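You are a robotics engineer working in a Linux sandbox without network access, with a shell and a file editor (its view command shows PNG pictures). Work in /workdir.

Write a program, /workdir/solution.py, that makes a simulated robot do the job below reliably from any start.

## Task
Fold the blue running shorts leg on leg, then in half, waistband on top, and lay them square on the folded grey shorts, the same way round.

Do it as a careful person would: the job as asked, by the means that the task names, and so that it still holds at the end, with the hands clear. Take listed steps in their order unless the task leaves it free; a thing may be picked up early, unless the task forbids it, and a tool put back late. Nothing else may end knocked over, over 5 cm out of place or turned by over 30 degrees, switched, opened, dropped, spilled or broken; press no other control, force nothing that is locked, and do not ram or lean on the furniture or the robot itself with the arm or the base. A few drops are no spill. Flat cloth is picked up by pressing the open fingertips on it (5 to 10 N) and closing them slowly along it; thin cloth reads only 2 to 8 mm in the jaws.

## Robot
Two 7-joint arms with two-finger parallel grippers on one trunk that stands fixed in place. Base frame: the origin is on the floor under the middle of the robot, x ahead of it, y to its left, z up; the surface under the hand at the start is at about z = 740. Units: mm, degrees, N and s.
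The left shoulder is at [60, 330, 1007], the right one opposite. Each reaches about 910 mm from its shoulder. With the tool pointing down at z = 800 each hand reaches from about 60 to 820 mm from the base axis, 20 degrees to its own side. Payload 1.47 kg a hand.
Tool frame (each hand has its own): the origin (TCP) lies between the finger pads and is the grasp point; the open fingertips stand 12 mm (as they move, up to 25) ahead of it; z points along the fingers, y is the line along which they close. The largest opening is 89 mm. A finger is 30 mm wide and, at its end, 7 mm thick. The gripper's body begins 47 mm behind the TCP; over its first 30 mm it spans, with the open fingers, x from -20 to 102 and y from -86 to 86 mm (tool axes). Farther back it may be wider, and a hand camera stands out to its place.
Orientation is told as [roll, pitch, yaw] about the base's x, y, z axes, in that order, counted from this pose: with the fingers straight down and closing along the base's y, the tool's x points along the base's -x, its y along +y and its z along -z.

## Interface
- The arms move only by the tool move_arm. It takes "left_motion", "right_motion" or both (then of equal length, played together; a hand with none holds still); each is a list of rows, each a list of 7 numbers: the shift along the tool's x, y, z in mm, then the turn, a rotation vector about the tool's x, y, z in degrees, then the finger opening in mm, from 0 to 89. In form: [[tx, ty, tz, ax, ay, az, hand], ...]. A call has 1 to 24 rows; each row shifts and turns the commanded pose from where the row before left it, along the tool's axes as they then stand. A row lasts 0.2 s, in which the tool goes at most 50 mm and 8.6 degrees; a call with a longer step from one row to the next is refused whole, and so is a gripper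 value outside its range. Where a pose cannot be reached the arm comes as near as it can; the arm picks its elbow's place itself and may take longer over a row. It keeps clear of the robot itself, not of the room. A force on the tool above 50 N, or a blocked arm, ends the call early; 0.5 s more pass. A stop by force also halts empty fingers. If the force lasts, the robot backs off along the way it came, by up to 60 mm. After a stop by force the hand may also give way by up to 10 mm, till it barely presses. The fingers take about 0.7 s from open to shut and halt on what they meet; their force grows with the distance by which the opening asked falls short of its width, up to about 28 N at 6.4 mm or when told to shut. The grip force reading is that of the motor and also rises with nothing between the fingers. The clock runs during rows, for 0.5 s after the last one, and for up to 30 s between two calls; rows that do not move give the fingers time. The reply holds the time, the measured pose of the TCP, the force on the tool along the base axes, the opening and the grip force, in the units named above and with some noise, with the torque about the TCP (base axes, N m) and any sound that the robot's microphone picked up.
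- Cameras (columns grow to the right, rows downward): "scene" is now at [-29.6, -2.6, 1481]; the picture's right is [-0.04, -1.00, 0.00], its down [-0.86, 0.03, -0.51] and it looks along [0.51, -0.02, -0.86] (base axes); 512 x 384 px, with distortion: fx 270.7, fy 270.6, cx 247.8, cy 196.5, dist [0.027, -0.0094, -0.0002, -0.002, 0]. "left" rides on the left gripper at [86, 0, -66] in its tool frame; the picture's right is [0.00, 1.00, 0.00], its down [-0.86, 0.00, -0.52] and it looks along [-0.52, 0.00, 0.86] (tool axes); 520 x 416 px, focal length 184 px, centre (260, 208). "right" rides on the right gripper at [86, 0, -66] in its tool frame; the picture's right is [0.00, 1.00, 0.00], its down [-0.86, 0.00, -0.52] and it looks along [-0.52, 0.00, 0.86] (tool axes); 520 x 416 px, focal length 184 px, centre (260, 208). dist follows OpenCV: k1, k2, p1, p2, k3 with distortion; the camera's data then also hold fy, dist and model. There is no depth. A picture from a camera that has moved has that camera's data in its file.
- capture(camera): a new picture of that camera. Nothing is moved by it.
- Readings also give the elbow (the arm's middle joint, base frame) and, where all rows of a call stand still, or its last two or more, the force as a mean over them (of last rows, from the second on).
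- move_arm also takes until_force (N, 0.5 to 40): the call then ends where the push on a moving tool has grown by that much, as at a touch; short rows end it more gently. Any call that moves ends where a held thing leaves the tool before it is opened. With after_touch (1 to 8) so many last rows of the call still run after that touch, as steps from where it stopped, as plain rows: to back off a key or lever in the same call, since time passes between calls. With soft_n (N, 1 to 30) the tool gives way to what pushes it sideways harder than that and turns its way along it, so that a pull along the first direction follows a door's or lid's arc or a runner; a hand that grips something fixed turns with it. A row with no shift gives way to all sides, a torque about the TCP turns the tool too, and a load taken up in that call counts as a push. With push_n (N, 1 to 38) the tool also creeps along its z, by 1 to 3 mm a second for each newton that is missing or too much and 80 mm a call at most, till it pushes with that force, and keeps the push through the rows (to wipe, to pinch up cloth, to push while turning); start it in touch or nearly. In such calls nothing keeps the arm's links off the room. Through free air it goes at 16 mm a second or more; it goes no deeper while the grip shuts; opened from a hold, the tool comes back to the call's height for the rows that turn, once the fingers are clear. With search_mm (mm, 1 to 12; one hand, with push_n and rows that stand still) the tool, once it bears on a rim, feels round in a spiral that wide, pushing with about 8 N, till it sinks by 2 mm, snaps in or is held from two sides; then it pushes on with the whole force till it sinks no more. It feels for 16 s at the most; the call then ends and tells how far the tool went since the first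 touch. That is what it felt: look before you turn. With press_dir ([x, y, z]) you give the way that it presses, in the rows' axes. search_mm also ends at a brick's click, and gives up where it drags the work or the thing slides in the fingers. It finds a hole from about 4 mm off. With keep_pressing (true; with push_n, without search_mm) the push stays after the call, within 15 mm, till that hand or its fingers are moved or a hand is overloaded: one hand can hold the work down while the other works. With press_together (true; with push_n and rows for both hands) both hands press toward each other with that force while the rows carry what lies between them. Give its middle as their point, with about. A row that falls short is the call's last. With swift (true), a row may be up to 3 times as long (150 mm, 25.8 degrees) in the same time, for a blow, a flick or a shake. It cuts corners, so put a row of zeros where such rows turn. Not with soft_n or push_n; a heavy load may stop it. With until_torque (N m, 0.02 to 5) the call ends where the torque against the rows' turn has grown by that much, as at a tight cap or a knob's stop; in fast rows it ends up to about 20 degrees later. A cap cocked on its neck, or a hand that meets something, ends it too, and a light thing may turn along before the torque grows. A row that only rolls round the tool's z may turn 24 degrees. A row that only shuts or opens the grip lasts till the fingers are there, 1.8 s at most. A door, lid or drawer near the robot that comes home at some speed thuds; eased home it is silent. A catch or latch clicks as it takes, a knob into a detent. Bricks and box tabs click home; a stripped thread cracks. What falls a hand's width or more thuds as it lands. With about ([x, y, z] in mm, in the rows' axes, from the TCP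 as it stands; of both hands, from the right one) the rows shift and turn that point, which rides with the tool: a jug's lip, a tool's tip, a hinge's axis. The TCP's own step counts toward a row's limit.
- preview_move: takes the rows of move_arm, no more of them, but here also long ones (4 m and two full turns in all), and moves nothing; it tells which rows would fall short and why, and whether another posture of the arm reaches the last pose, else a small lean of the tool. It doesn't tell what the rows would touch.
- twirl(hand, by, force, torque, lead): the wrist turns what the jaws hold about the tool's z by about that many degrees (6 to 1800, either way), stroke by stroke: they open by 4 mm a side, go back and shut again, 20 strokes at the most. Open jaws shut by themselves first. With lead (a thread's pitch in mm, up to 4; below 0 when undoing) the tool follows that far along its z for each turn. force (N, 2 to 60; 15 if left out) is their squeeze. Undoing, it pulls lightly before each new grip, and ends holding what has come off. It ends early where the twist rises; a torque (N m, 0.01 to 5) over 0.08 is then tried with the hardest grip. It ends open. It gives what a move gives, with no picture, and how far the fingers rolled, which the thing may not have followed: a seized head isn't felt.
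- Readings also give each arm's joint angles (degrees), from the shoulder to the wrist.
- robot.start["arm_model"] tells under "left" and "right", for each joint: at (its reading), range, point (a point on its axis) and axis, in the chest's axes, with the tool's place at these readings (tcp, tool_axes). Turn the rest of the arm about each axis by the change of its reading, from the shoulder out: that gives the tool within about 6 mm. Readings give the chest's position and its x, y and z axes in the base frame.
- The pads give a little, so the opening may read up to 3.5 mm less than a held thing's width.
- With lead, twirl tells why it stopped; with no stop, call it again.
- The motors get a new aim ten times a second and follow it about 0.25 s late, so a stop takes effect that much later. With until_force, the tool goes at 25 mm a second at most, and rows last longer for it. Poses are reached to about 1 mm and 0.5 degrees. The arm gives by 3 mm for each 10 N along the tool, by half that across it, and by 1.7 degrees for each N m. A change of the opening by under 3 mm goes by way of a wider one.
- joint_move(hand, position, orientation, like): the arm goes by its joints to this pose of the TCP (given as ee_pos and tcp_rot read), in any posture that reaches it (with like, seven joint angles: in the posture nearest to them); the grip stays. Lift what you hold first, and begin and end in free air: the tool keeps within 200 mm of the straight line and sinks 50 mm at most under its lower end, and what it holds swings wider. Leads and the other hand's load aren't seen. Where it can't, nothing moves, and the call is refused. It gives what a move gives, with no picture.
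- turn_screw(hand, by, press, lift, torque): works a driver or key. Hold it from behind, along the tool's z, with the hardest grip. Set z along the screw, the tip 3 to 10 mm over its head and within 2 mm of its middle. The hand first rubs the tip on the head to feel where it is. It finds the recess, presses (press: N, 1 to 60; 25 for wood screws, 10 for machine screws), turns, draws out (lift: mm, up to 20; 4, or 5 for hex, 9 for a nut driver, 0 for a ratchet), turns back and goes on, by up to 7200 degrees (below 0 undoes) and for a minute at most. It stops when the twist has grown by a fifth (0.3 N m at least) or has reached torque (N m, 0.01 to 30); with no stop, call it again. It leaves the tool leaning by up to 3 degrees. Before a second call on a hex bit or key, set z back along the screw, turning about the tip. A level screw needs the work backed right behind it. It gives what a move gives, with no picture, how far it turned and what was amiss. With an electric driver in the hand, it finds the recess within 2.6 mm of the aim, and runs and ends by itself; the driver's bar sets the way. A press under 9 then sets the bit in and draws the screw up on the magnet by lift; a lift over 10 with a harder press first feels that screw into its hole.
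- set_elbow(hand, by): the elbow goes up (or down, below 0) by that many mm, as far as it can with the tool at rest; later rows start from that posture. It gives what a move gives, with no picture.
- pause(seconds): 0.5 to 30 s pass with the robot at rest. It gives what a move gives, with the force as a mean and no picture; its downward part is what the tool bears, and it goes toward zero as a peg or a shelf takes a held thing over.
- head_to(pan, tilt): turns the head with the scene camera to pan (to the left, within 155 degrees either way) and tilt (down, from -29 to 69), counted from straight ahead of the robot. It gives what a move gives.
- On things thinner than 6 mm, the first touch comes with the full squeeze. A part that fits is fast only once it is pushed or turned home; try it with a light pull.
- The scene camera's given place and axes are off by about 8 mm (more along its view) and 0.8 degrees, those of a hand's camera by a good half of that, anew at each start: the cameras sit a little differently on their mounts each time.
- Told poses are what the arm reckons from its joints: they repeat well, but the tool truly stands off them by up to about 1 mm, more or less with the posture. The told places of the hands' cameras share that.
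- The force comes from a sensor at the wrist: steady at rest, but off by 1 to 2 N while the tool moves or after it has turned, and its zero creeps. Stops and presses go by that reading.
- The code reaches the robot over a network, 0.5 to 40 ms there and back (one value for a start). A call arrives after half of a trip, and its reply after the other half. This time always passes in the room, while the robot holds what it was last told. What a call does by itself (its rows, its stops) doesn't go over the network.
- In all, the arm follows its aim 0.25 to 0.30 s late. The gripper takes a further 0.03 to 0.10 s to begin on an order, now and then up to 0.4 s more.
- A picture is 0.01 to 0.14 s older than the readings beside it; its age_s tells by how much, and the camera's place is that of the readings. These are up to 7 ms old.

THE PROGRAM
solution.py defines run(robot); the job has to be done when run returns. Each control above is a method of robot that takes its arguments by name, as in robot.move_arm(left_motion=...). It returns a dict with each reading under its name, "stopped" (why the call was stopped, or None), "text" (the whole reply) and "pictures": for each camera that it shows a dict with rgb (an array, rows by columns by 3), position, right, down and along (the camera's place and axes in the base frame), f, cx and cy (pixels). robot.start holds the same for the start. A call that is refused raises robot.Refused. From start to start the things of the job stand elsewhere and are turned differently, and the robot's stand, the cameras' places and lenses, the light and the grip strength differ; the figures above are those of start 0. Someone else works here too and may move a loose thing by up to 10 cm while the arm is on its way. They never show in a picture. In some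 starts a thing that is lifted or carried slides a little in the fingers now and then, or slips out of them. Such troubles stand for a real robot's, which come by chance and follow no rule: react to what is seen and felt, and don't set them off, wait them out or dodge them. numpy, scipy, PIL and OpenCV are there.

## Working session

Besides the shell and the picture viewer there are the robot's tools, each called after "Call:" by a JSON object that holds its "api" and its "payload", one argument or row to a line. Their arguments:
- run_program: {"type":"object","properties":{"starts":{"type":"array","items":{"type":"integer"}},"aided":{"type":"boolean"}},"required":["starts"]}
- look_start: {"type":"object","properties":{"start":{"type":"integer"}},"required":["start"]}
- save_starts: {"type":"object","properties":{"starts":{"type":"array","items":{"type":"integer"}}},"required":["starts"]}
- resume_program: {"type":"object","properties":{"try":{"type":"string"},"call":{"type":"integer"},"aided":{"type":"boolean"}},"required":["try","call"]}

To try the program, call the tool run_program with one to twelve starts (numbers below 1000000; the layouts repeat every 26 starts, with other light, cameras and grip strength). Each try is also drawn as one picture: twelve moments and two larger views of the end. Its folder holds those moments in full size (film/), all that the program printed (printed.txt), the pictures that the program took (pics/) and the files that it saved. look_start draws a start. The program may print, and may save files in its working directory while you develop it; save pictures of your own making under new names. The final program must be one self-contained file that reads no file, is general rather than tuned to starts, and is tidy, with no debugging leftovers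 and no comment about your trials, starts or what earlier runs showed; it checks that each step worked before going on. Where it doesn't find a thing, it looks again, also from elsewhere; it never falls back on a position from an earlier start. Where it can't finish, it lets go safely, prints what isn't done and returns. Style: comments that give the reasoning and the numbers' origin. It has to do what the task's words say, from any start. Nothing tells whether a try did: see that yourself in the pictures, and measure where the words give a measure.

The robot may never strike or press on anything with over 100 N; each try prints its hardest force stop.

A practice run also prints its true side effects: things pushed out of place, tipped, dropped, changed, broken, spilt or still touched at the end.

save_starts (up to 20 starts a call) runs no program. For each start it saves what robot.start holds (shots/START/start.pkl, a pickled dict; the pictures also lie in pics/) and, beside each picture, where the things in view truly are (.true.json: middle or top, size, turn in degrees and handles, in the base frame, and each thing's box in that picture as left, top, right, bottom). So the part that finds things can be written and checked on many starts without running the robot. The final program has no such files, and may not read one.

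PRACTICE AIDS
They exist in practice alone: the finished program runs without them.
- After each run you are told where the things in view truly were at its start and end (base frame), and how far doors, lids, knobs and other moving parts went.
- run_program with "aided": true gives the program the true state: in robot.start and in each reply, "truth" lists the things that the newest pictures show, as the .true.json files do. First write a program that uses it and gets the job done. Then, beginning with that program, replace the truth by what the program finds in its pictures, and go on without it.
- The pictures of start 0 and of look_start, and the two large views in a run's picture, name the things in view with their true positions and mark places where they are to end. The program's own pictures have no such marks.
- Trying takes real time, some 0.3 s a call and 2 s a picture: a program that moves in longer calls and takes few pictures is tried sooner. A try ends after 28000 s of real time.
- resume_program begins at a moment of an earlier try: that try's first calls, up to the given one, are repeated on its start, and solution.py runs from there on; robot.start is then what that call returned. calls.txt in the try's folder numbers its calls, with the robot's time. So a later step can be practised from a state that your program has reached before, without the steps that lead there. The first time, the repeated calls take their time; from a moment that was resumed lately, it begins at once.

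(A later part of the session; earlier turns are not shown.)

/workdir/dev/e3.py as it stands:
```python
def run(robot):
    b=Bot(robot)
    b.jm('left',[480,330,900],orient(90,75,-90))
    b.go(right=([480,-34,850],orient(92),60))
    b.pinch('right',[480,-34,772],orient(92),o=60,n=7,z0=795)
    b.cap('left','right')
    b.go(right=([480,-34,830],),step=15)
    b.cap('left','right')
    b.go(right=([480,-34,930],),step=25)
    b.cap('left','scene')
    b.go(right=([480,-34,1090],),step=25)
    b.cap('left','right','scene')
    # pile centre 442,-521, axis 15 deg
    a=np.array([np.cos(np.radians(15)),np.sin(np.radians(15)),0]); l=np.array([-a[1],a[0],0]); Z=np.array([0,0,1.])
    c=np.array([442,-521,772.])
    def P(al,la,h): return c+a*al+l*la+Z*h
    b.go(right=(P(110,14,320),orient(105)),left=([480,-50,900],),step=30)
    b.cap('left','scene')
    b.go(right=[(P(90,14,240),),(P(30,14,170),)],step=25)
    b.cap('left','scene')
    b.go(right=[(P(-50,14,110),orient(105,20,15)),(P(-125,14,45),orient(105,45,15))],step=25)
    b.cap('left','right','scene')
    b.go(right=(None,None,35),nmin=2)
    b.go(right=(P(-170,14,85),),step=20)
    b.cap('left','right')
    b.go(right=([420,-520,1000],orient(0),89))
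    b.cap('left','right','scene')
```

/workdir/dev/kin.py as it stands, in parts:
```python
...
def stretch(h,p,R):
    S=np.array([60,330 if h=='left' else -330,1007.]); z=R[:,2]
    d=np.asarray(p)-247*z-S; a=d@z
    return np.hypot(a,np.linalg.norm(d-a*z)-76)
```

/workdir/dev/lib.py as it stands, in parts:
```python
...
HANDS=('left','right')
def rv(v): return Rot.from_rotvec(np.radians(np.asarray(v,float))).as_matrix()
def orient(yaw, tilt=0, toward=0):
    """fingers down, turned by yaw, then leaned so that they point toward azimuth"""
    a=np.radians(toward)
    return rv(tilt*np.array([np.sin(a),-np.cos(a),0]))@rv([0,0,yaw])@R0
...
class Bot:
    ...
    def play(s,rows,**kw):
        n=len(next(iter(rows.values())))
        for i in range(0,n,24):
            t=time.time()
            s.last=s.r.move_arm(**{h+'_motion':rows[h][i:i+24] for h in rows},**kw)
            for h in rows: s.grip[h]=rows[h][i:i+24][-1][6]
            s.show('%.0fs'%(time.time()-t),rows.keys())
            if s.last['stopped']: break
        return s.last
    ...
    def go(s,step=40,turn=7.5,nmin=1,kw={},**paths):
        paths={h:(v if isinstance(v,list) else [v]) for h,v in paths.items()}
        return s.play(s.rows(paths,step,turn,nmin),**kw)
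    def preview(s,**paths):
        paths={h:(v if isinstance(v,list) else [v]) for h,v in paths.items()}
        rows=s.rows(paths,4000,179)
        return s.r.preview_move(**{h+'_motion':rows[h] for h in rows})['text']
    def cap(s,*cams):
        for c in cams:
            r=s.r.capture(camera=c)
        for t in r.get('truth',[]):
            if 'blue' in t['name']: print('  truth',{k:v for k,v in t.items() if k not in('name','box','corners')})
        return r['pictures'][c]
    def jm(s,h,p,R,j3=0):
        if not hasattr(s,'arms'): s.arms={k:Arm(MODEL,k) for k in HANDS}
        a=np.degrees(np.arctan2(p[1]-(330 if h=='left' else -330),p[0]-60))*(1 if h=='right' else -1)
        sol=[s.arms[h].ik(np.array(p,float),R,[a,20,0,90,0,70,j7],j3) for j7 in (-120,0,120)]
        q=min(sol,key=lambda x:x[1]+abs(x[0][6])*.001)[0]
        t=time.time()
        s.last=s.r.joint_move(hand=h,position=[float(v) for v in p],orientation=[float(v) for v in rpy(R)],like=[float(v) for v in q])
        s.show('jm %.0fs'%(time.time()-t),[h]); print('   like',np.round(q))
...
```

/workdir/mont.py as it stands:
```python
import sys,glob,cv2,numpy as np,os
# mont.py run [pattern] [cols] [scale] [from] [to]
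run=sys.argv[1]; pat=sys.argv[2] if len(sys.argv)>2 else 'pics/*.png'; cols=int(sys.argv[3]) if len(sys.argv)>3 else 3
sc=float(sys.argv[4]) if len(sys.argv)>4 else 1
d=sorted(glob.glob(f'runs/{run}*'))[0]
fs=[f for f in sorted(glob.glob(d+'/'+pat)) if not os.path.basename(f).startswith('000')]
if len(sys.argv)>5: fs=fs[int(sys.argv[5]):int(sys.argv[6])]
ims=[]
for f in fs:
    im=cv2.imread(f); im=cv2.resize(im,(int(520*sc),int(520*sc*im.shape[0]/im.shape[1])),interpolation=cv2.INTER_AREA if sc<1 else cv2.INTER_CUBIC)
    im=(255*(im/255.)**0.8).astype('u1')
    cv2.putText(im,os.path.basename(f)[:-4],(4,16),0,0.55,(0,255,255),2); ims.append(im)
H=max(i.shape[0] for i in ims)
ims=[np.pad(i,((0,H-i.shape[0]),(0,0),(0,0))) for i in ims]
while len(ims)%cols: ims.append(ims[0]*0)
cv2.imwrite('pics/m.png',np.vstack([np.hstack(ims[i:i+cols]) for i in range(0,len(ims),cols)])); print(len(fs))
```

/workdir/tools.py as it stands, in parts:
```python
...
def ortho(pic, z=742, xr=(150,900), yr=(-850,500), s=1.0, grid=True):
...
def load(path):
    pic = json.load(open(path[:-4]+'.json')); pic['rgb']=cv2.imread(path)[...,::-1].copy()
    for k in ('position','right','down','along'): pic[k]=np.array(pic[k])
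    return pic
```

View /workdir/pics/m.png

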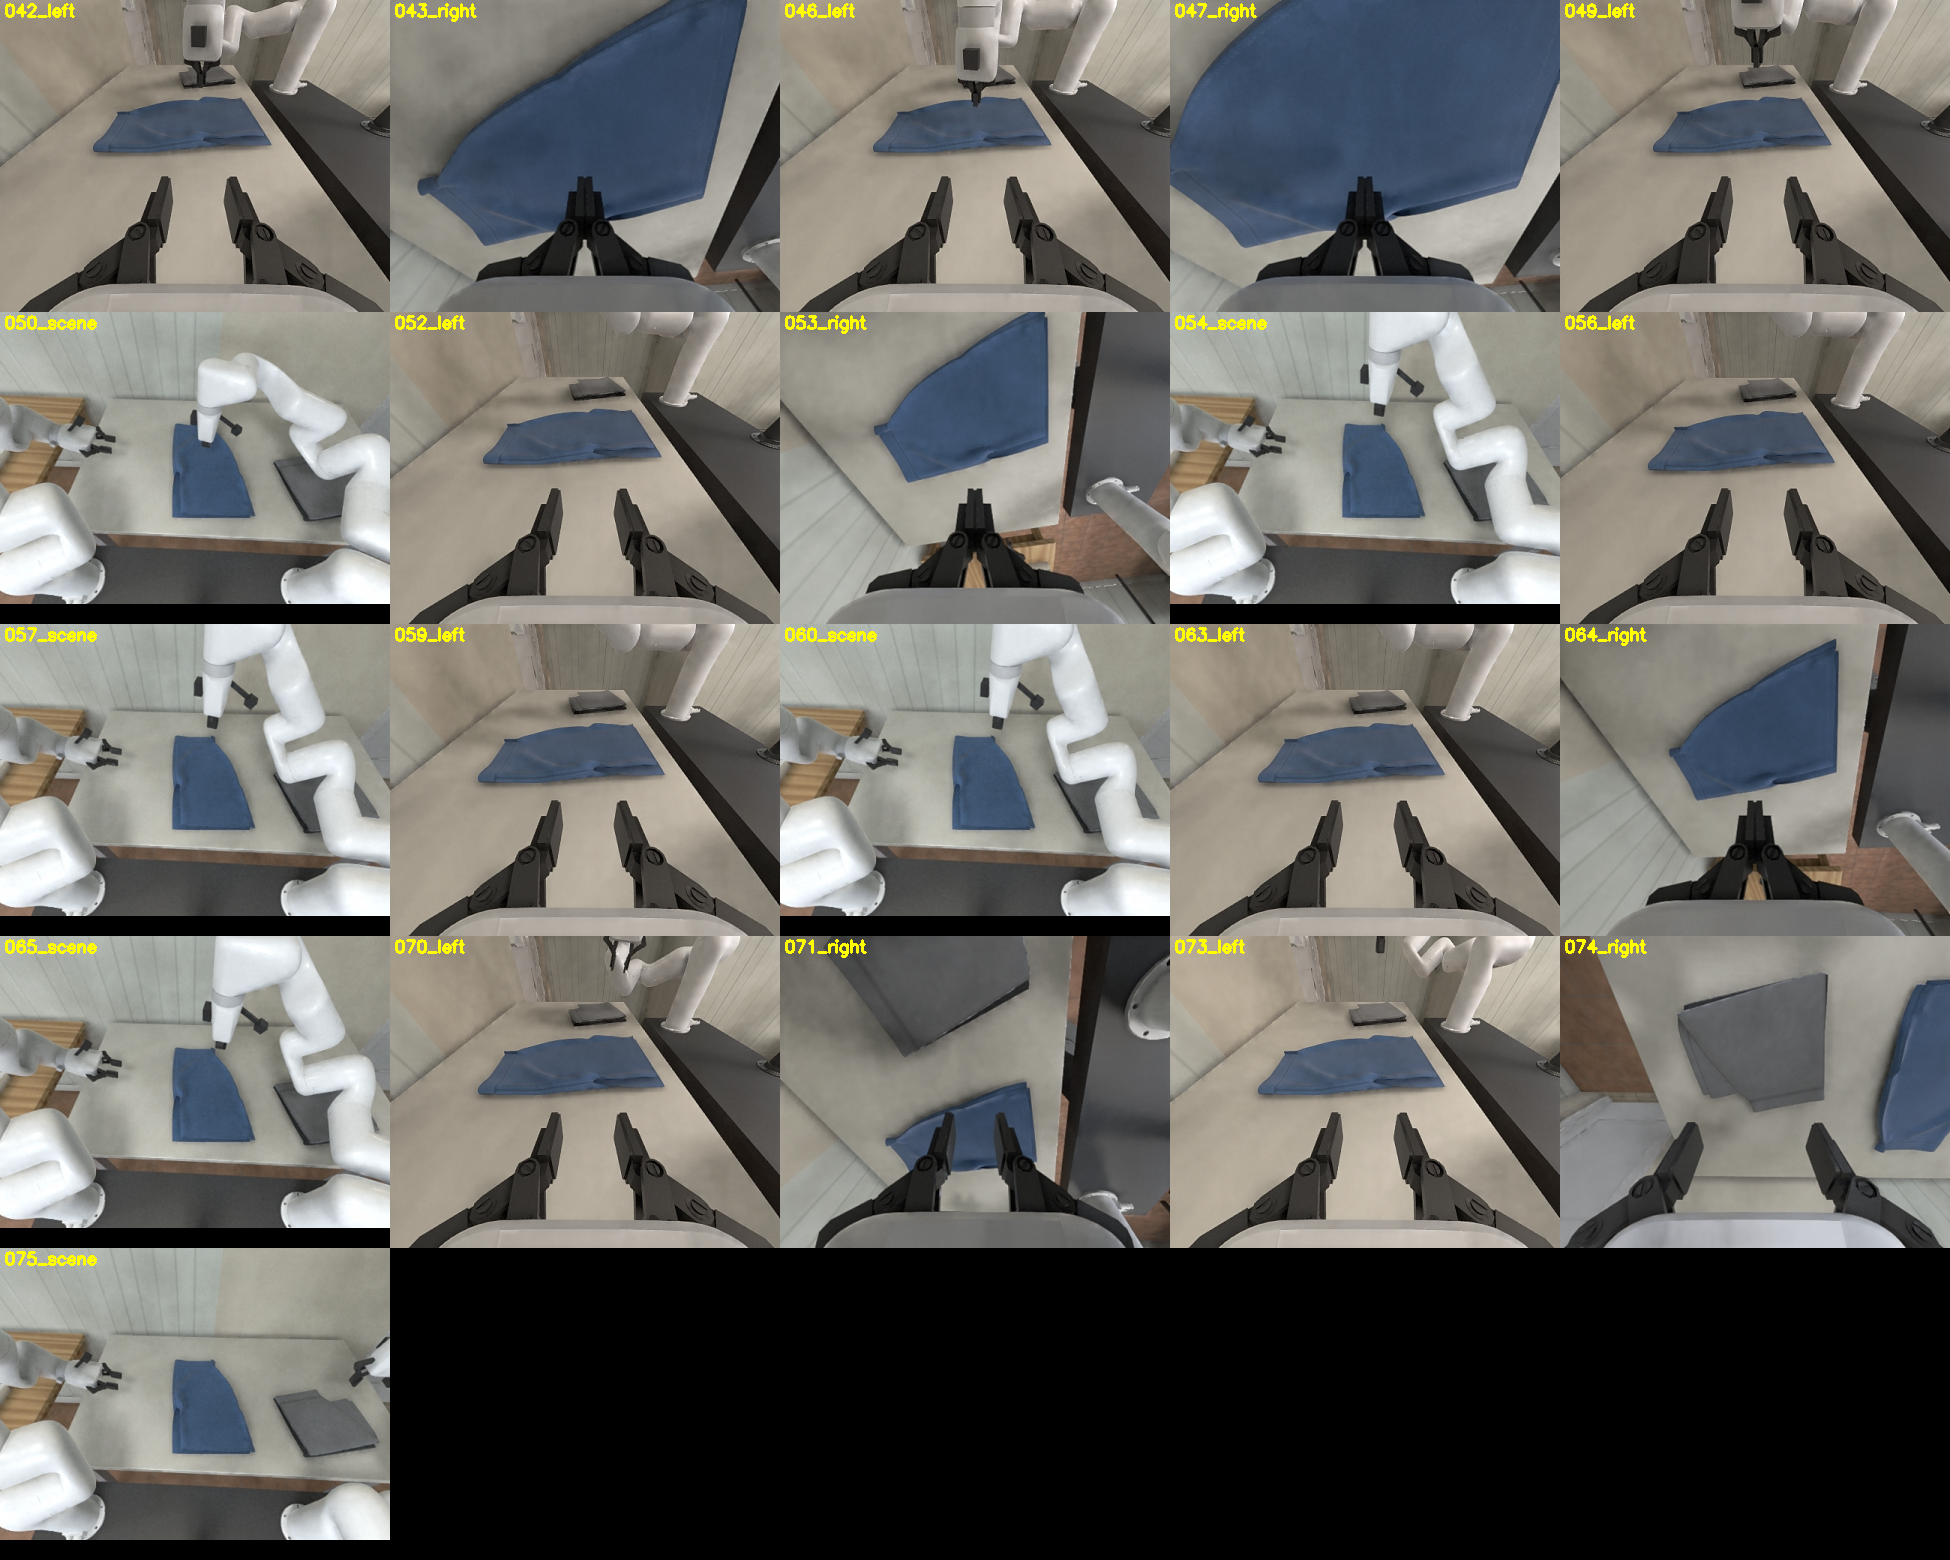

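```bash
cd /workdir; sed -i "s/b.go(right=(\[480,-34,850\],orient(92),60))/b.jm('right',[480,-34,870],orient(92))/" dev/e3.py
sed -i "s/            if s.last\['stopped'\]: break\$/            if 'out of reach' in s.last['text']: raise Exception('reach')\n&/" dev/lib.py; grep -n "out of reach" dev/lib.py
cat dev/lib.py dev/model.py dev/kin.py dev/e3.py > solution.py
```

```text
45:            if 'out of reach' in s.last['text']: raise Exception('reach')
```

Call:
{"api": "resume_program", "payload": {
  "try": "006_start4",
  "call": 28,
  "aided": true
}}

```text
start 4: the program ran to its end; ended at 75 s after 35 calls; force stops 0; side effects: none; picture: runs/008_start4/film.png
truly, at the start (base frame, mm): blue running shorts middle [503.0, 10.0, 743.0], its own corners (two of the hem, then the upper outer ends) [[254.0, 319.0, 746.0], [276.0, -315.0, 746.0], [751.0, -180.0, 747.0], [737.0, 212.0, 751.0]], the middle of its top edge [745.0, 18.0, 742.0], 100% lying open; folded grey shorts middle [442.0, -521.0, 764.0], turned -75.0 degrees; folded black shorts middle [435.0, -517.0, 748.0], turned -78.0 degrees
truly, at the end (base frame, mm): blue running shorts middle [441.0, -507.0, 794.0], its own corners (two of the hem, then the upper outer ends) [[494.0, -577.0, 773.0], [519.0, -562.0, 773.0], [509.0, -533.0, 774.0], [532.0, -544.0, 785.0]], the middle of its top edge [576.0, -380.0, 778.0], 23% lying open; folded grey shorts middle [442.0, -521.0, 764.0], turned -75.0 degrees; folded black shorts middle [435.0, -517.0, 748.0], turned -78.0 degrees
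6, 10, -1, 110, 0, 59, 123] 
  truth {'centre': [506.0, -31.0, 805.0], 'top_z': 926.0, 'own_corners': [[410.0, -168.0, 750.0], [403.0, -164.0, 742.0], [648.0, -90.0, 742.0], [648.0, -100.0, 757.0]], 'lies_open': 0.25, 'neck': [652.0, 84.0, 760.0]}
13s t 60.0 r [479.4, -34.5, 1090.0] [0.0, 0.0, 92.2] F[0.1, 0.0, -2.6] o9.2 g21.3 q[36, 7, -1, 88, 0, 85, 123] 
  truth {'centre': [486.0, -35.0, 944.0], 'top_z': 1084.0, 'own_corners': [[445.0, -119.0, 847.0], [464.0, -108.0, 831.0], [464.0, -77.0, 800.0], [490.0, -88.0, 808.0]], 'lies_open': 0.11, 'neck': [544.0, 60.0, 793.0]}
19s t 63.6 r [543.9, -478.8, 1092.0] [0.2, 0.0, 104.5] F[0.2, 0.3, -2.2] o8.8 g20.4 q[6, 7, -26, 89, 3, 85, 56] l [480.9, -50.4, 899.4] [0.8, 75.1, 90.6] F[1.7, -0.1, 1.7] o45.5 g0.1 q[1, 22, 24, 125, 96, 58, -146] 
  truth {'centre': [543.0, -484.0, 944.0], 'top_z': 1087.0, 'own_corners': [[514.0, -576.0, 853.0], [527.0, -561.0, 836.0], [519.0, -534.0, 805.0], [549.0, -542.0, 812.0]], 'lies_open': 0.11, 'neck': [562.0, -405.0, 784.0]}
14s t 65.9 r [467.6, -499.8, 941.6] [0.1, 0.1, 104.5] F[0.0, 0.0, -0.4] o7.9 g18.1 q[4, -4, -27, 125, -2, 58, 55] 
  truth {'centre': [512.0, -488.0, 827.0], 'top_z': 936.0, 'own_corners': [[503.0, -574.0, 777.0], [520.0, -560.0, 773.0], [508.0, -526.0, 773.0], [534.0, -536.0, 781.0]], 'lies_open': 0.14, 'neck': [581.0, -391.0, 741.0]}
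16s t 68.1 r [317.7, -540.0, 817.1] [-45.4, 0.0, 105.2] F[0.4, -0.3, -0.1] o7.3 g15.7 q[13, -44, -86, 169, 9, 12, -6] 
  truth {'centre': [440.0, -508.0, 795.0], 'top_z': 834.0, 'own_corners': [[494.0, -576.0, 773.0], [519.0, -562.0, 773.0], [509.0, -533.0, 774.0], [532.0, -544.0, 785.0]], 'lies_open': 0.23, 'neck': [576.0, -382.0, 782.0]}
7s t 69.6 r [317.5, -540.3, 816.9] [-45.3, -0.1, 105.1] F[-0.7, -0.2, -0.4] o35.2 g0.0 q[13, -43, -86, 169, 9, 12, -6] 
2s t 70.9 r [274.5, -551.8, 857.7] [-45.2, 0.0, 105.0] F[-0.9, -0.2, -0.7] o35.2 g0.0 q[-11, -47, -71, 169, 3, 30, -2] 
  truth {'centre': [441.0, -507.0, 794.0], 'top_z': 833.0, 'own_corners': [[494.0, -577.0, 773.0], [519.0, -562.0, 773.0], [509.0, -533.0, 774.0], [532.0, -544.0, 785.0]], 'lies_open': 0.23, 'neck': [576.0, -380.0, 778.0]}
3s t 74.6 r [420.1, -518.9, 999.8] [0.0, 0.0, 0.0] F[0.1, -1.1, -0.8] o88.9 g0.0 q[-46, -14, 17, 125, 4, 68, 149] 
  truth {'centre': [441.0, -507.0, 794.0], 'top_z': 833.0, 'own_corners': [[494.0, -577.0, 773.0], [519.0, -562.0, 773.0], [509.0, -533.0, 774.0], [532.0, -544.0, 785.0]], 'lies_open': 0.23, 'neck': [576.0, -380.0, 778.0]}
```

```bash
cd /workdir; cat runs/008*/printed.txt | cut -c1-250 | head -16;  python3 mont.py 008 'pics/*.png' 5 0.75
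```

```text
jm 2s t 42.0 l [480.0, 330.0, 900.5] [0.5, 75.1, 90.4] F[1.7, -0.1, 1.6] o45.5 g0.1 q[-30, 25, -1, 118, 57, 96, -148] 
   like [ -30.   25.   -0.  118.   57.   95. -148.]
jm 5s t 48.6 r [480.1, -33.8, 870.1] [-0.1, -0.2, 92.0] F[-0.1, 0.9, 0.7] o46.4 g0.1 q[36, 15, -1, 115, 0, 50, 123] 
   like [ 35.  15.  -0. 115.   0.  50. 123.]
1s t 49.6 r [480.4, -33.9, 795.4] [0.1, 0.1, 92.0] F[-0.1, 1.1, 1.3] o59.6 g0.1 q[36, 23, -1, 118, 1, 40, 123] 
6s t 51.7 r [480.1, -34.2, 767.3] [0.1, 0.1, 92.0] F[-0.5, -0.5, 2.1] o59.6 g0.4 q[36, 26, -1, 118, 1, 36, 123] stopped in row 5 (right hand): the force on the tool changed by as much as 
31s t 54.9 r [480.5, -33.3, 771.7] [-0.2, -0.2, 92.3] F[-0.8, -0.5, 9.5] o11.7 g25.7 q[36, 26, -1, 118, 1, 36, 122] 
  truth {'centre': [517.0, -31.0, 746.0], 'top_z': 787.0, 'own_corners': [[300.0, -196.0, 754.0], [292.0, -193.0, 742.0], [743.0, -71.0, 742.0], [742.0, -81.0, 760.0]], 'lies_open': 0.49, 'neck': [741.0, 103.0, 761.0]}
11s t 56.3 r [478.6, -35.6, 825.3] [0.0, 0.0, 92.2] F[0.1, 0.2, -1.0] o9.7 g21.8 q[36, 19, -1, 118, 1, 44, 122] 
  truth {'centre': [514.0, -32.0, 757.0], 'top_z': 826.0, 'own_corners': [[313.0, -193.0, 754.0], [306.0, -189.0, 742.0], [728.0, -75.0, 742.0], [727.0, -86.0, 758.0]], 'lies_open': 0.45, 'neck': [725.0, 99.0, 760.0]}
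11s t 57.9 r [480.8, -32.9, 930.1] [0.0, 0.0, 92.2] F[0.1, -0.2, -2.1] o9.2 g21.4 q[36, 10, -1, 110, 0, 59, 123] 
  truth {'centre': [506.0, -31.0, 805.0], 'top_z': 926.0, 'own_corners': [[410.0, -168.0, 750.0], [403.0, -164.0, 742.0], [648.0, -90.0, 742.0], [648.0, -100.0, 757.0]], 'lies_open': 0.25, 'neck': [652.0, 84.0, 760.0]}
13s t 60.0 r [479.4, -34.5, 1090.0] [0.0, 0.0, 92.2] F[0.1, 0.0, -2.6] o9.2 g21.3 q[36, 7, -1, 88, 0, 85, 123] 
  truth {'centre': [486.0, -35.0, 944.0], 'top_z': 1084.0, 'own_corners': [[445.0, -119.0, 847.0], [464.0, -108.0, 831.0], [464.0, -77.0, 800.0], [490.0, -88.0, 808.0]], 'lies_open': 0.11, 'neck': [544.0, 60.0, 793.0]}
19s t 63.6 r [543.9, -478.8, 1092.0] [0.2, 0.0, 104.5] F[0.2, 0.3, -2.2] o8.8 g20.4 q[6, 7, -26, 89, 3, 85, 56] l [480.9, -50.4, 899.4] [0.8, 75.1, 90.6] F[1.7, -0.1, 1.7] o45.5 g0.1 q[1, 22, 24, 125, 96, 58, -146] 
  truth {'centre': [543.0, -484.0, 944.0], 'top_z': 1087.0, 'own_corners': [[514.0, -576.0, 853.0], [527.0, -561.0, 836.0], [519.0, -534.0, 805.0], [549.0, -542.0, 812.0]], 'lies_open': 0.11, 'neck': [562.0, -405.0, 784.0]}
21
```

View /workdir/pics/m.png

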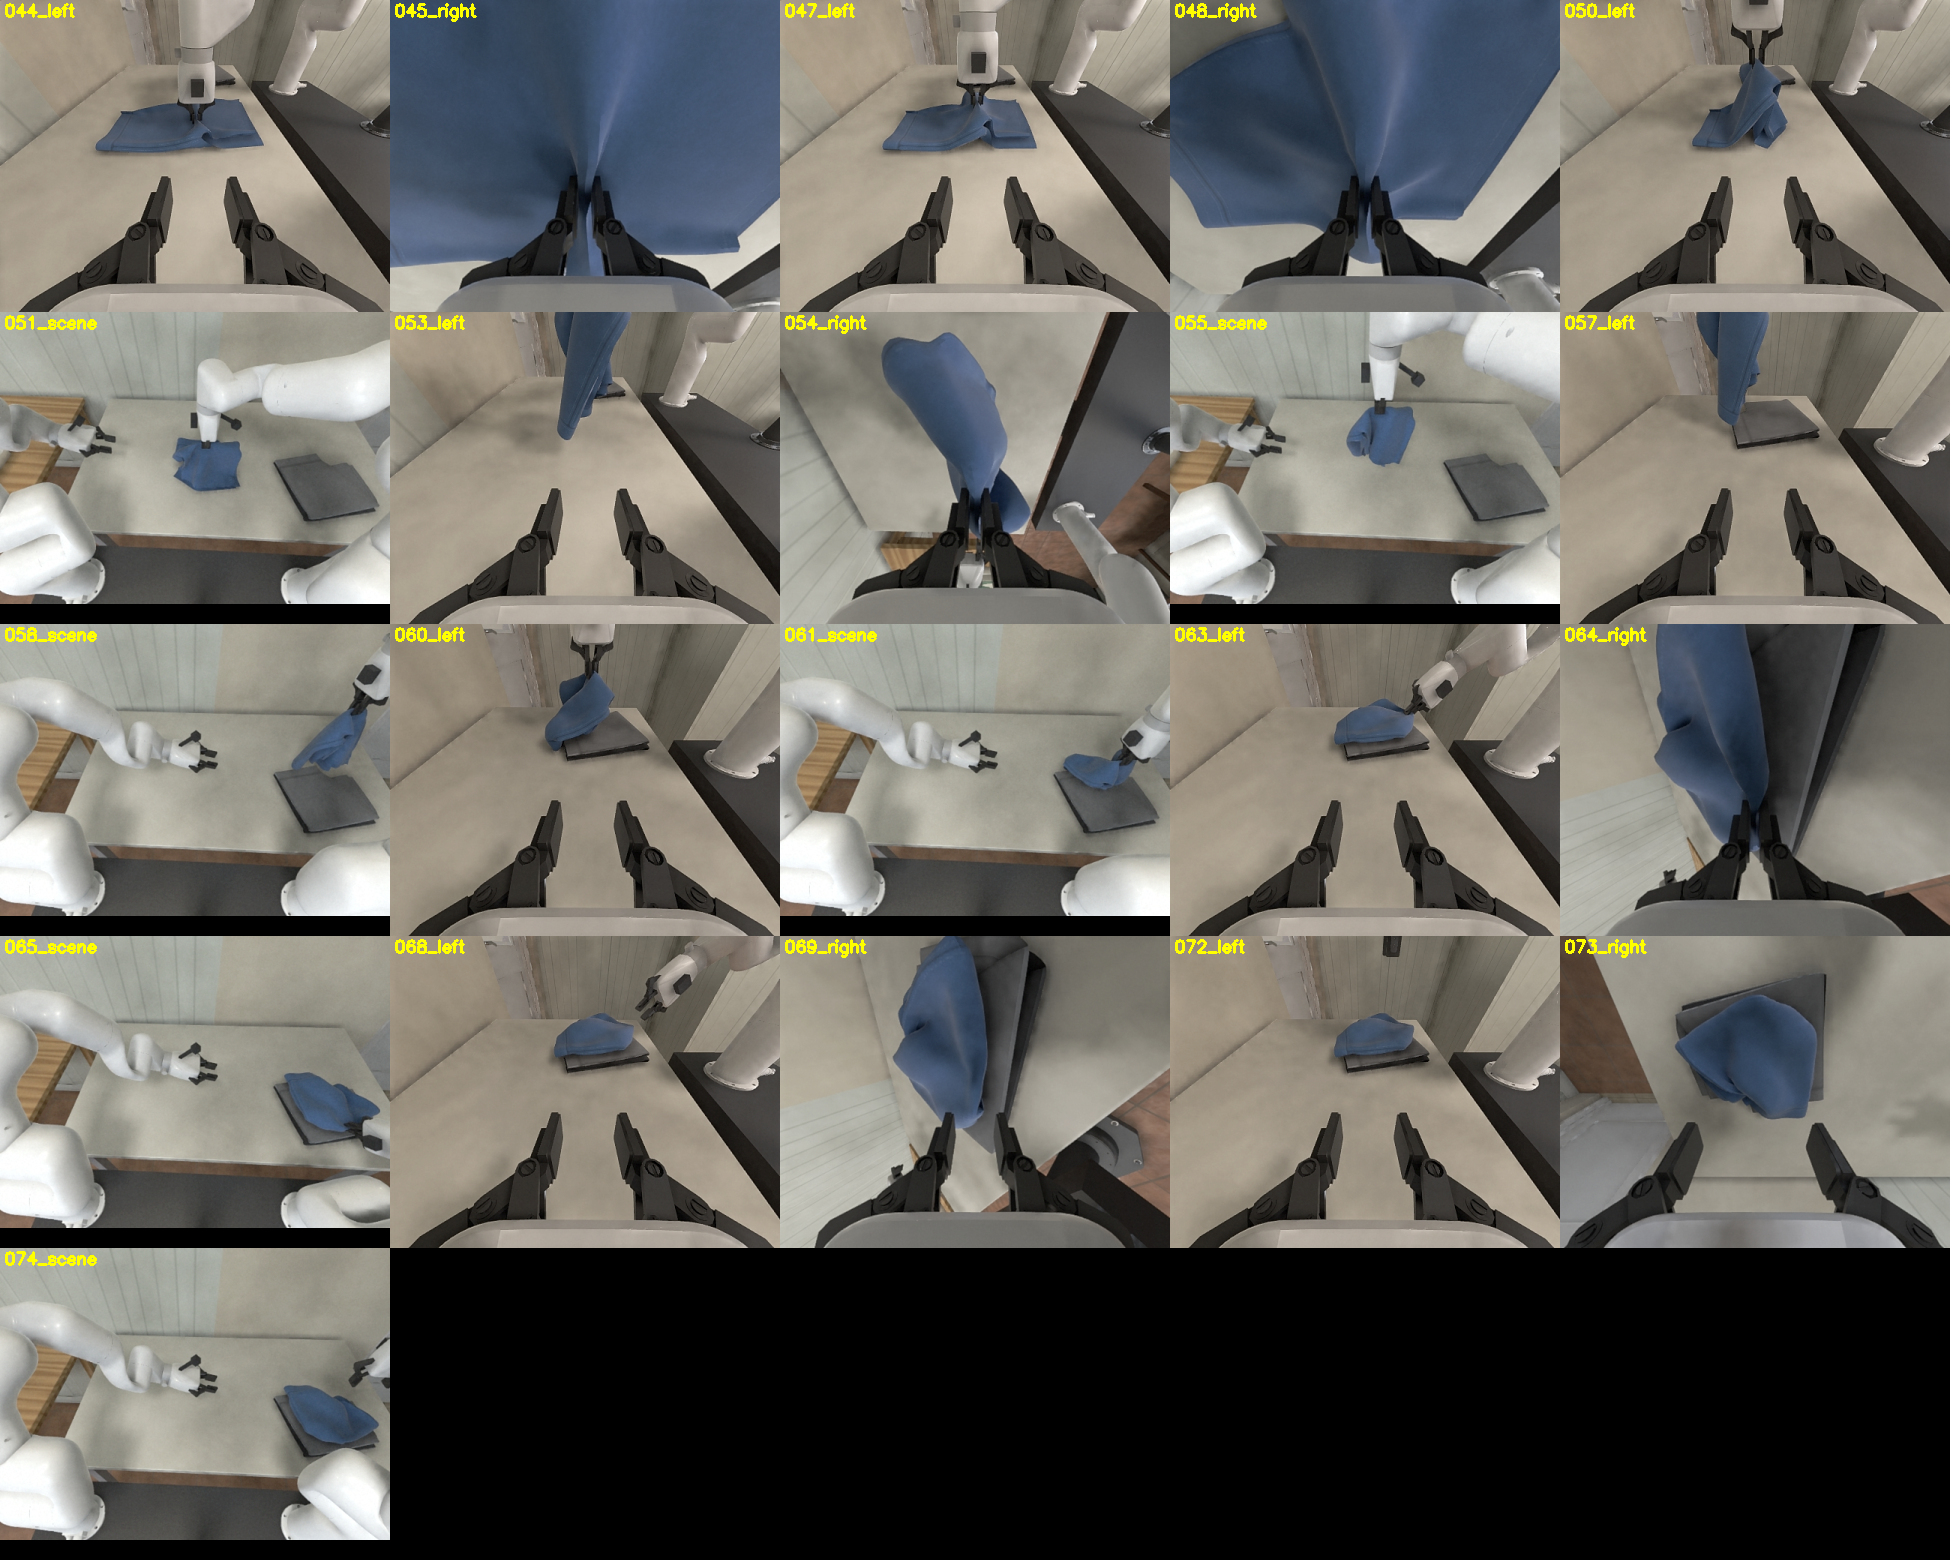

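```bash
cd /workdir; cat > /tmp/k.py <<'EOF'
exec(open('dev/lib.py').read()); exec(open('dev/kin.py').read())
import json
Z=np.array([0,0,1.])
def ori(ang,psi,phi):
    return rv([0,0,ang])@rv([0,-phi,0])@orient(90,psi,-90)
for i in range(26):
    o={}
    for c in ['scene','left','right']:
        for t in json.load(open(f'shots/{i}/pics/000_{c}.true.json'))['things']: o[t['name']]=t
    g=o.get('folded grey shorts')
    if not g: continue
    ang=g['yaw']+90; a=rv([0,0,ang])[:,0]; l=rv([0,0,ang])[:,1]
    O=np.array(g['centre'])*[1,1,0]+772*Z-139*a+158*l
    out=[]
    for s,h in [(300,280),(215,190),(120,100),(60,45),(20,12)]:
        for D in range(0,300,5):
            G=O+s*a-(30-D)*l+h*Z
            best=min((stretch('left',G-ori(ang,45,f)@[-15,0,25],ori(ang,45,f)),f) for f in range(0,61,5))
            if best[0]<640: break
        f=min(f for f in range(0,61,5) if stretch('left',G-ori(ang,45,f)@[-15,0,25],ori(ang,45,f))<640)
        out.append((D,f))
    print(i,g['centre'],ang,out,'final G',np.round(G))
EOF
python3 /tmp/k.py
python3 -c "
from tools import *
p=load('runs/004_start4/pics/002_right.png')
im=ortho(p,772,(240,660),(-760,-300),0.5)
im=np.clip(im*1.5,0,255).astype('u1')
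a=np.array([np.cos(np.radians(15)),np.sin(np.radians(15))]);l=np.array([-a[1],a[0]])
q=np.array([[442,-521]+a*i*139+l*j*158.5 for i,j in [(-1,-1),(-1,1),(1,1),(1,-1)]])
cv2.polylines(im,[np.int32(np.c_[(-300-q[:,1])*2,(660-q[:,0])*2])],True,(0,0,255),1)
cv2.imwrite('pics/o.png',im)"
```

```text
0 [441.0, -531.0, 764.0] -16.0 [(100, 60), (0, 45), (0, 5), (0, 0), (0, 0)] final G [ 362. -375.  784.]
1 [497.0, -518.0, 764.0] 4.0 [(15, 60), (0, 20), (0, 0), (0, 0), (0, 0)] final G [ 369. -399.  784.]
3 [484.0, -513.0, 764.0] 13.0 [(0, 35), (0, 0), (0, 0), (0, 0), (0, 0)] final G [ 339. -415.  784.]
4 [442.0, -521.0, 764.0] 15.0 [(0, 15), (0, 0), (0, 0), (0, 0), (0, 0)] final G [ 294. -428.  784.]
5 [425.0, -569.0, 764.0] 15.0 [(0, 45), (0, 0), (0, 0), (0, 0), (0, 0)] final G [ 277. -476.  784.]
6 [523.0, -526.0, 764.0] -1.0 [(65, 60), (0, 45), (0, 5), (0, 0), (0, 0)] final G [ 406. -396.  784.]
7 [459.0, -537.0, 764.0] -16.0 [(130, 60), (0, 60), (0, 10), (0, 0), (0, 0)] final G [ 380. -381.  784.]
8 [408.0, -393.0, 764.0] 0.0 [(0, 0), (0, 0), (0, 0), (0, 0), (0, 0)] final G [ 289. -265.  784.]
9 [533.0, -504.0, 764.0] 12.0 [(0, 60), (0, 15), (0, 0), (0, 0), (0, 0)] final G [ 390. -404.  784.]
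10 [399.0, -505.0, 764.0] -4.0 [(0, 35), (0, 0), (0, 0), (0, 0), (0, 0)] final G [ 289. -369.  784.]
11 [494.0, -437.0, 764.0] 17.0 [(0, 0), (0, 0), (0, 0), (0, 0), (0, 0)] final G [ 343. -349.  784.]
12 [554.0, -519.0, 764.0] -3.0 [(105, 60), (10, 60), (0, 15), (0, 0), (0, 0)] final G [ 442. -385.  784.]
13 [434.0, -533.0, 764.0] -2.0 [(5, 60), (0, 20), (0, 0), (0, 0), (0, 0)] final G [ 320. -401.  784.]
14 [495.0, -484.0, 764.0] 5.0 [(0, 45), (0, 5), (0, 0), (0, 0), (0, 0)] final G [ 365. -367.  784.]
18 [472.0, -523.0, 764.0] 19.0 [(0, 20), (0, 0), (0, 0), (0, 0), (0, 0)] final G [ 318. -441.  784.]
19 [518.0, -612.0, 764.0] 6.0 [(110, 60), (55, 55), (20, 55), (10, 50), (10, 25)] final G [ 385. -487.  784.]
20 [470.0, -526.0, 764.0] 7.0 [(0, 50), (0, 10), (0, 0), (0, 0), (0, 0)] final G [ 336. -413.  784.]
21 [409.0, -404.0, 764.0] 0.0 [(0, 0), (0, 0), (0, 0), (0, 0), (0, 0)] final G [ 290. -276.  784.]
22 [501.0, -519.0, 764.0] 14.0 [(0, 45), (0, 5), (0, 0), (0, 0), (0, 0)] final G [ 355. -424.  784.]
24 [483.0, -581.0, 764.0] -4.0 [(105, 60), (25, 60), (0, 25), (0, 0), (0, 0)] final G [ 373. -445.  784.]
25 [449.0, -485.0, 764.0] 1.0 [(0, 35), (0, 0), (0, 0), (0, 0), (0, 0)] final G [ 328. -359.  784.]
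```

View /workdir/pics/o.png

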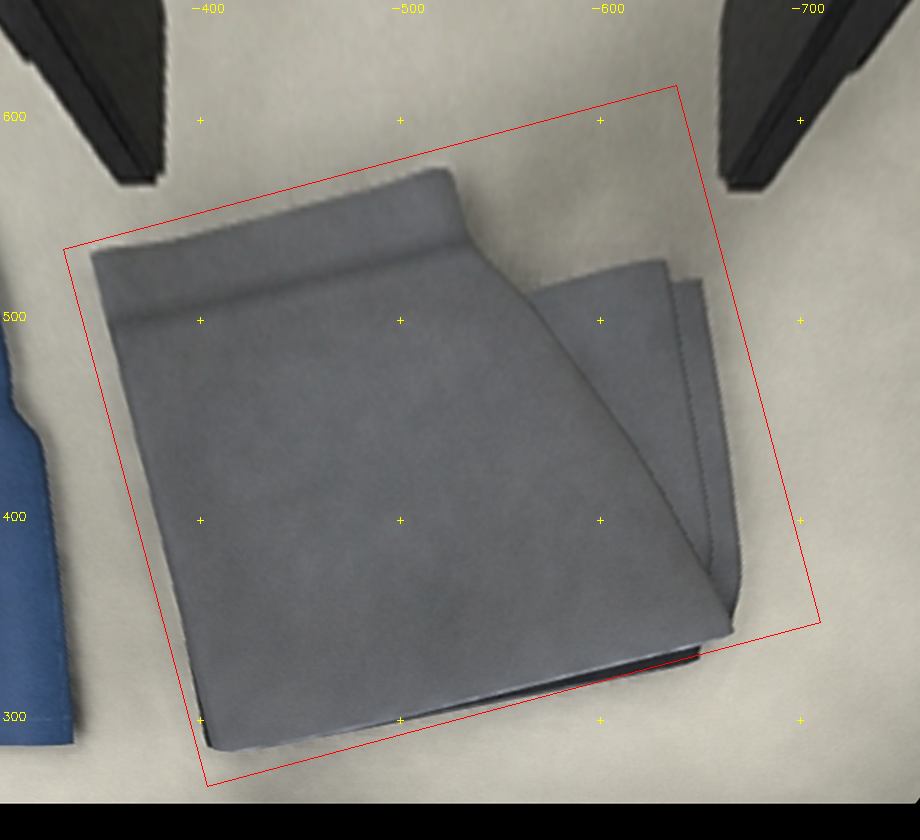

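```bash
cd /workdir; python3 -c "
from tools import *
ps=[load(f'runs/004_start4/pics/{n}.png') for n in ['002_right','004_right','007_right','008_scene']]
rows=[]
for z in (772,760):
    rows.append(np.hstack([np.clip(ortho(p,z,(240,660),(-760,-300),1)*1.5,0,255).astype('u1') for p in ps]))
cv2.imwrite('pics/o.png',np.vstack(rows))
def tri(obs):
    A=np.zeros((3,3));b=np.zeros(3)
    for i,u,v in obs:
        p=ps[i]; d=p['along']+p['right']*(u-p['cx'])/p['f']+p['down']*(v-p['cy'])/p['f']; d/=np.linalg.norm(d)
        M=np.eye(3)-np.outer(d,d); A+=M; b+=M@p['position']
    return np.linalg.solve(A,b)
k=1.5
for n,o in dict(waistR=[(0,389,379),(1,1168-780,430),(2,397,868-624)],hem1=[(0,288,349),(2,165,779-624)],hem2=[(0,273,342),(1,996-780,380),(2,118,763-624)],foldR=[(0,201,159),(1,803-780,59)],waistL=[(0,545,352),(1,1402-780,394),(2,776,780-624)]).items():
    P=tri([(i,u/k,v/k) for i,u,v in o]); a=np.array([np.cos(np.radians(15)),np.sin(np.radians(15))]);l=np.array([-a[1],a[0]])
    print(n,P.round(),((P[:2]-[442,-521])@np.array([a,l]).T).round())
"
```

```text
waistR [ 581. -519.  767.] [135. -34.]
hem1 [ 540. -638.  757.] [  64. -138.]
hem2 [ 532. -656.  757.] [  52. -154.]
foldR [ 344. -670.  765.] [-133. -118.]
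waistL [ 539. -340.  767.] [141. 150.]
```

View /workdir/pics/o.png

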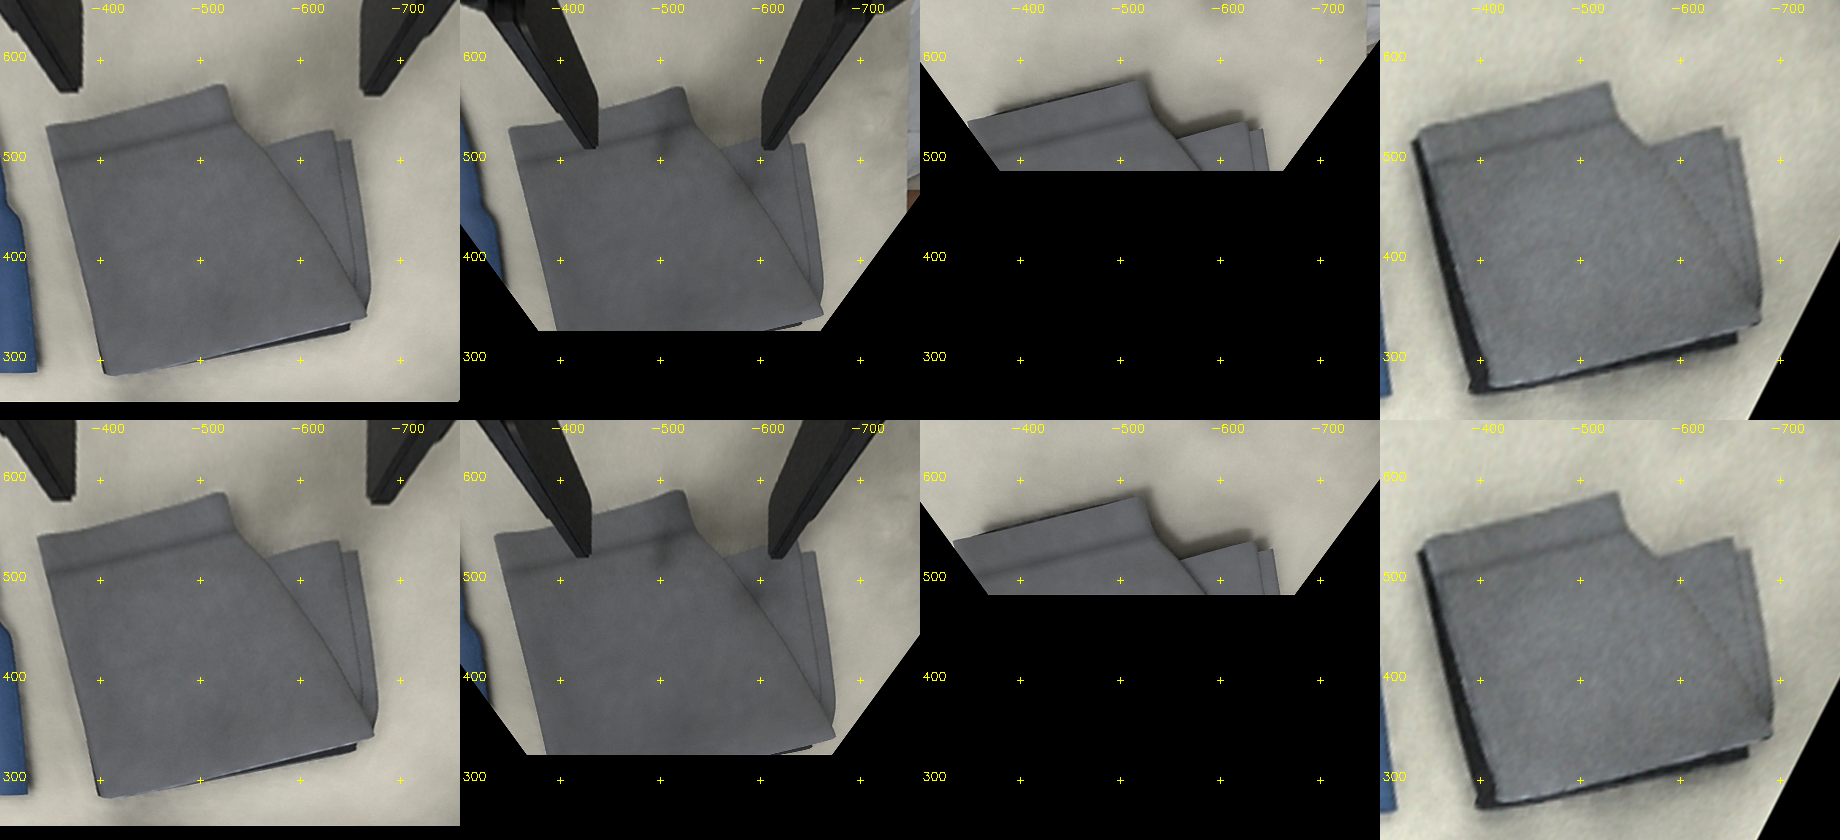

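```bash
cd /workdir; cat >> dev/lib.py <<'EOF'
Z=np.array([0,0,1.])
def ori(ang,psi,phi):
    return rv([0,0,ang])@rv([0,-phi,0])@orient(90,psi,-90)
def G(p,R,corner=0):
    return (np.asarray(p,float)-R@[-15*corner,0,25],R)
EOF
cat > dev/e4.py <<'EOF'
def run(robot):
    b=Bot(robot)
    a=rv([0,0,2])[:,0]; l=rv([0,0,2])[:,1]
    E=np.array([480,107,742.])   # left edge at fold line
    tL,tR=32,250
    RL=ori(2,40,0); RR=ori(2,0,0)
    b.jm('left',*G(E-tL*l+100*Z,RL,1))
    b.jm('right',*G(E-tR*l+100*Z,RR))
    b.go(left=(*G(E-tL*l+30*Z,RL,1),56),right=(*G(E-tR*l+30*Z,RR),56))
    b.go(left=G(E-tL*l-10*Z,RL,1),step=10,kw=dict(until_force=4))
    b.go(right=G(E-tR*l-10*Z,RR),step=10,kw=dict(until_force=4))
    b.go(left=(None,None,0),right=(None,None,0),nmin=7,kw=dict(push_n=7))
    for i in range(3):
        if not b.last['stopped']: break
        for h in HANDS: b.grip[h]=b.last[h+'_opening']
        b.go(left=(None,None,0),right=(None,None,0),nmin=3,kw=dict(push_n=7))
    b.cap('left','right')
    b.go(left=G(E-tL*l+80*Z,RL,1),right=G(E-tR*l+80*Z,RR),step=20)
    b.cap('left','right')
    b.go(left=G(E-tL*l+330*Z,RL,1),right=G(E-tR*l+330*Z,RR),step=30)
    b.cap('left','right','scene')
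    ang=15; a=rv([0,0,ang])[:,0]; l=rv([0,0,ang])[:,1]
    O=np.array([442,-521,772.])-139*a+155*l
    def W(s,h,f,D=0):
        return G(O+s*a-(tL-D)*l+h*Z,ori(ang,40,f),1), G(O+s*a-(tR-D)*l+h*Z,ori(ang,0,f))
    def path(*ws): return dict(left=[w[0] for w in ws],right=[w[1] for w in ws])
    ws=[W(310,300,30),W(300,275,30),W(230,200,30),W(130,105,25),W(60,50,15),W(25,18,10)]
    print(b.preview(**path(*ws)))
    b.go(**path(ws[0]),step=30)
    b.cap('left','right','scene')
    b.go(**path(*ws[1:4]),step=25)
    b.cap('left','right','scene')
    b.go(**path(*ws[4:]),step=20)
    b.cap('left','right','scene')
    b.go(left=(None,None,50),right=(None,None,50),nmin=2)
    b.go(**path(W(15,90,10)),step=25)
    b.cap('left','right')
    b.go(left=([450,100,950],))
    b.jm('right',[420,-520,1000],orient(0))
    b.cap('left','right','scene')
EOF
cat dev/lib.py dev/model.py dev/kin.py dev/e4.py > solution.py
```

```text
(no output)
```

Call:
{"api": "resume_program", "payload": {
  "try": "006_start4",
  "call": 28,
  "aided": true
}}

```text
start 4: the program ran to its end; ended at 81 s after 37 calls; force stops 0; side effects: none; picture: runs/009_start4/film.png
truly, at the start (base frame, mm): blue running shorts middle [503.0, 10.0, 743.0], its own corners (two of the hem, then the upper outer ends) [[254.0, 319.0, 746.0], [276.0, -315.0, 746.0], [751.0, -180.0, 747.0], [737.0, 212.0, 751.0]], the middle of its top edge [745.0, 18.0, 742.0], 100% lying open; folded grey shorts middle [442.0, -521.0, 764.0], turned -75.0 degrees; folded black shorts middle [435.0, -517.0, 748.0], turned -78.0 degrees
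truly, at the end (base frame, mm): blue running shorts middle [422.0, -510.0, 783.0], its own corners (two of the hem, then the upper outer ends) [[527.0, -658.0, 774.0], [549.0, -642.0, 774.0], [584.0, -491.0, 774.0], [581.0, -515.0, 792.0]], the middle of its top edge [528.0, -341.0, 794.0], 33% lying open; folded grey shorts middle [442.0, -521.0, 764.0], turned -75.0 degrees; folded black shorts middle [435.0, -517.0, 748.0], turned -78.0 degrees
559.4, -356.4, 1101.1] [-36.8, 34.4, 82.3] F[1.2, -1.7, -0.8] o6.4 g20.0 q[56, 58, 0, 29, -11, 45, -26] r [619.8, -571.3, 1095.4] [-29.6, -0.2, 105.3] F[-1.5, 1.7, -0.6] o5.9 g19.1 q[-6, 10, -27, 93, 30, 60, 32] 
  truth {'centre': [605.0, -457.0, 973.0], 'top_z': 1101.0, 'own_corners': [[613.0, -613.0, 892.0], [647.0, -610.0, 876.0], [612.0, -476.0, 818.0], [661.0, -489.0, 839.0]], 'lies_open': 0.09, 'neck': [611.0, -315.0, 847.0]}
15s t 68.8 l [390.1, -403.4, 899.8] [-31.6, 35.0, 85.3] F[0.7, -0.7, -1.1] o6.4 g20.7 q[78, 50, -16, 75, -20, 14, 5] r [447.5, -618.1, 898.6] [-25.3, 0.4, 104.9] F[-0.7, 0.8, -0.6] o5.9 g18.8 q[-12, 0, -31, 133, 36, 38, 4] 
  truth {'centre': [477.0, -496.0, 806.0], 'top_z': 900.0, 'own_corners': [[541.0, -643.0, 763.0], [572.0, -626.0, 753.0], [614.0, -485.0, 741.0], [632.0, -503.0, 753.0]], 'lies_open': 0.25, 'neck': [573.0, -326.0, 757.0]}
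13s t 71.1 l [294.3, -429.1, 819.5] [-13.4, 39.9, 96.5] F[1.2, -1.2, 0.7] o6.4 g19.9 q[79, 56, -9, 77, -14, 7, 11] r [352.9, -643.1, 815.2] [-9.9, -0.1, 104.8] F[0.3, 0.9, 1.9] o5.9 g19.5 q[-15, 6, -35, 140, 24, 33, 6] 
  truth {'centre': [422.0, -510.0, 783.0], 'top_z': 821.0, 'own_corners': [[527.0, -658.0, 774.0], [549.0, -642.0, 775.0], [584.0, -492.0, 775.0], [580.0, -516.0, 795.0]], 'lies_open': 0.31, 'neck': [527.0, -342.0, 796.0]}
6s t 72.6 l [294.5, -428.7, 819.1] [-12.8, 39.7, 96.8] F[0.2, -0.1, -0.2] o50.4 g0.1 q[78, 56, -8, 77, -14, 7, 10] r [352.4, -643.0, 815.1] [-9.9, -0.2, 104.8] F[-0.2, 0.0, 0.1] o49.9 g0.1 q[-15, 6, -35, 140, 24, 33, 6] 
3s t 73.8 l [283.6, -430.8, 889.5] [-12.8, 39.2, 96.8] F[0.1, -0.5, -0.4] o50.4 g0.1 q[78, 48, -6, 77, -14, 15, 9] r [342.7, -645.2, 886.7] [-10.1, 0.3, 105.2] F[-0.1, -0.1, 0.1] o49.9 g0.0 q[-15, -6, -36, 138, 8, 43, 18] 
  truth {'centre': [422.0, -510.0, 783.0], 'top_z': 814.0, 'own_corners': [[527.0, -658.0, 774.0], [549.0, -642.0, 774.0], [584.0, -491.0, 774.0], [581.0, -515.0, 792.0]], 'lies_open': 0.33, 'neck': [528.0, -341.0, 794.0]}
2s t 77.5 l [449.2, 100.7, 950.5] [-12.8, 39.3, 96.8] F[0.4, -0.4, -0.4] o50.4 g0.0 q[-94, 37, 114, 153, -19, 14, -46] 
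jm 2s t 80.9 r [419.6, -520.3, 999.9] [0.0, -0.1, 0.1] F[0.0, -0.9, -0.8] o49.9 g0.1 q[-28, -13, 0, 125, 0, 68, 152] 
   like [-28. -13.   0. 125.   0.  68. 152.]
  truth {'centre': [422.0, -510.0, 783.0], 'top_z': 814.0, 'own_corners': [[527.0, -658.0, 774.0], [549.0, -642.0, 774.0], [584.0, -491.0, 774.0], [581.0, -515.0, 792.0]], 'lies_open': 0.33, 'neck': [528.0, -341.0, 794.0]}
```

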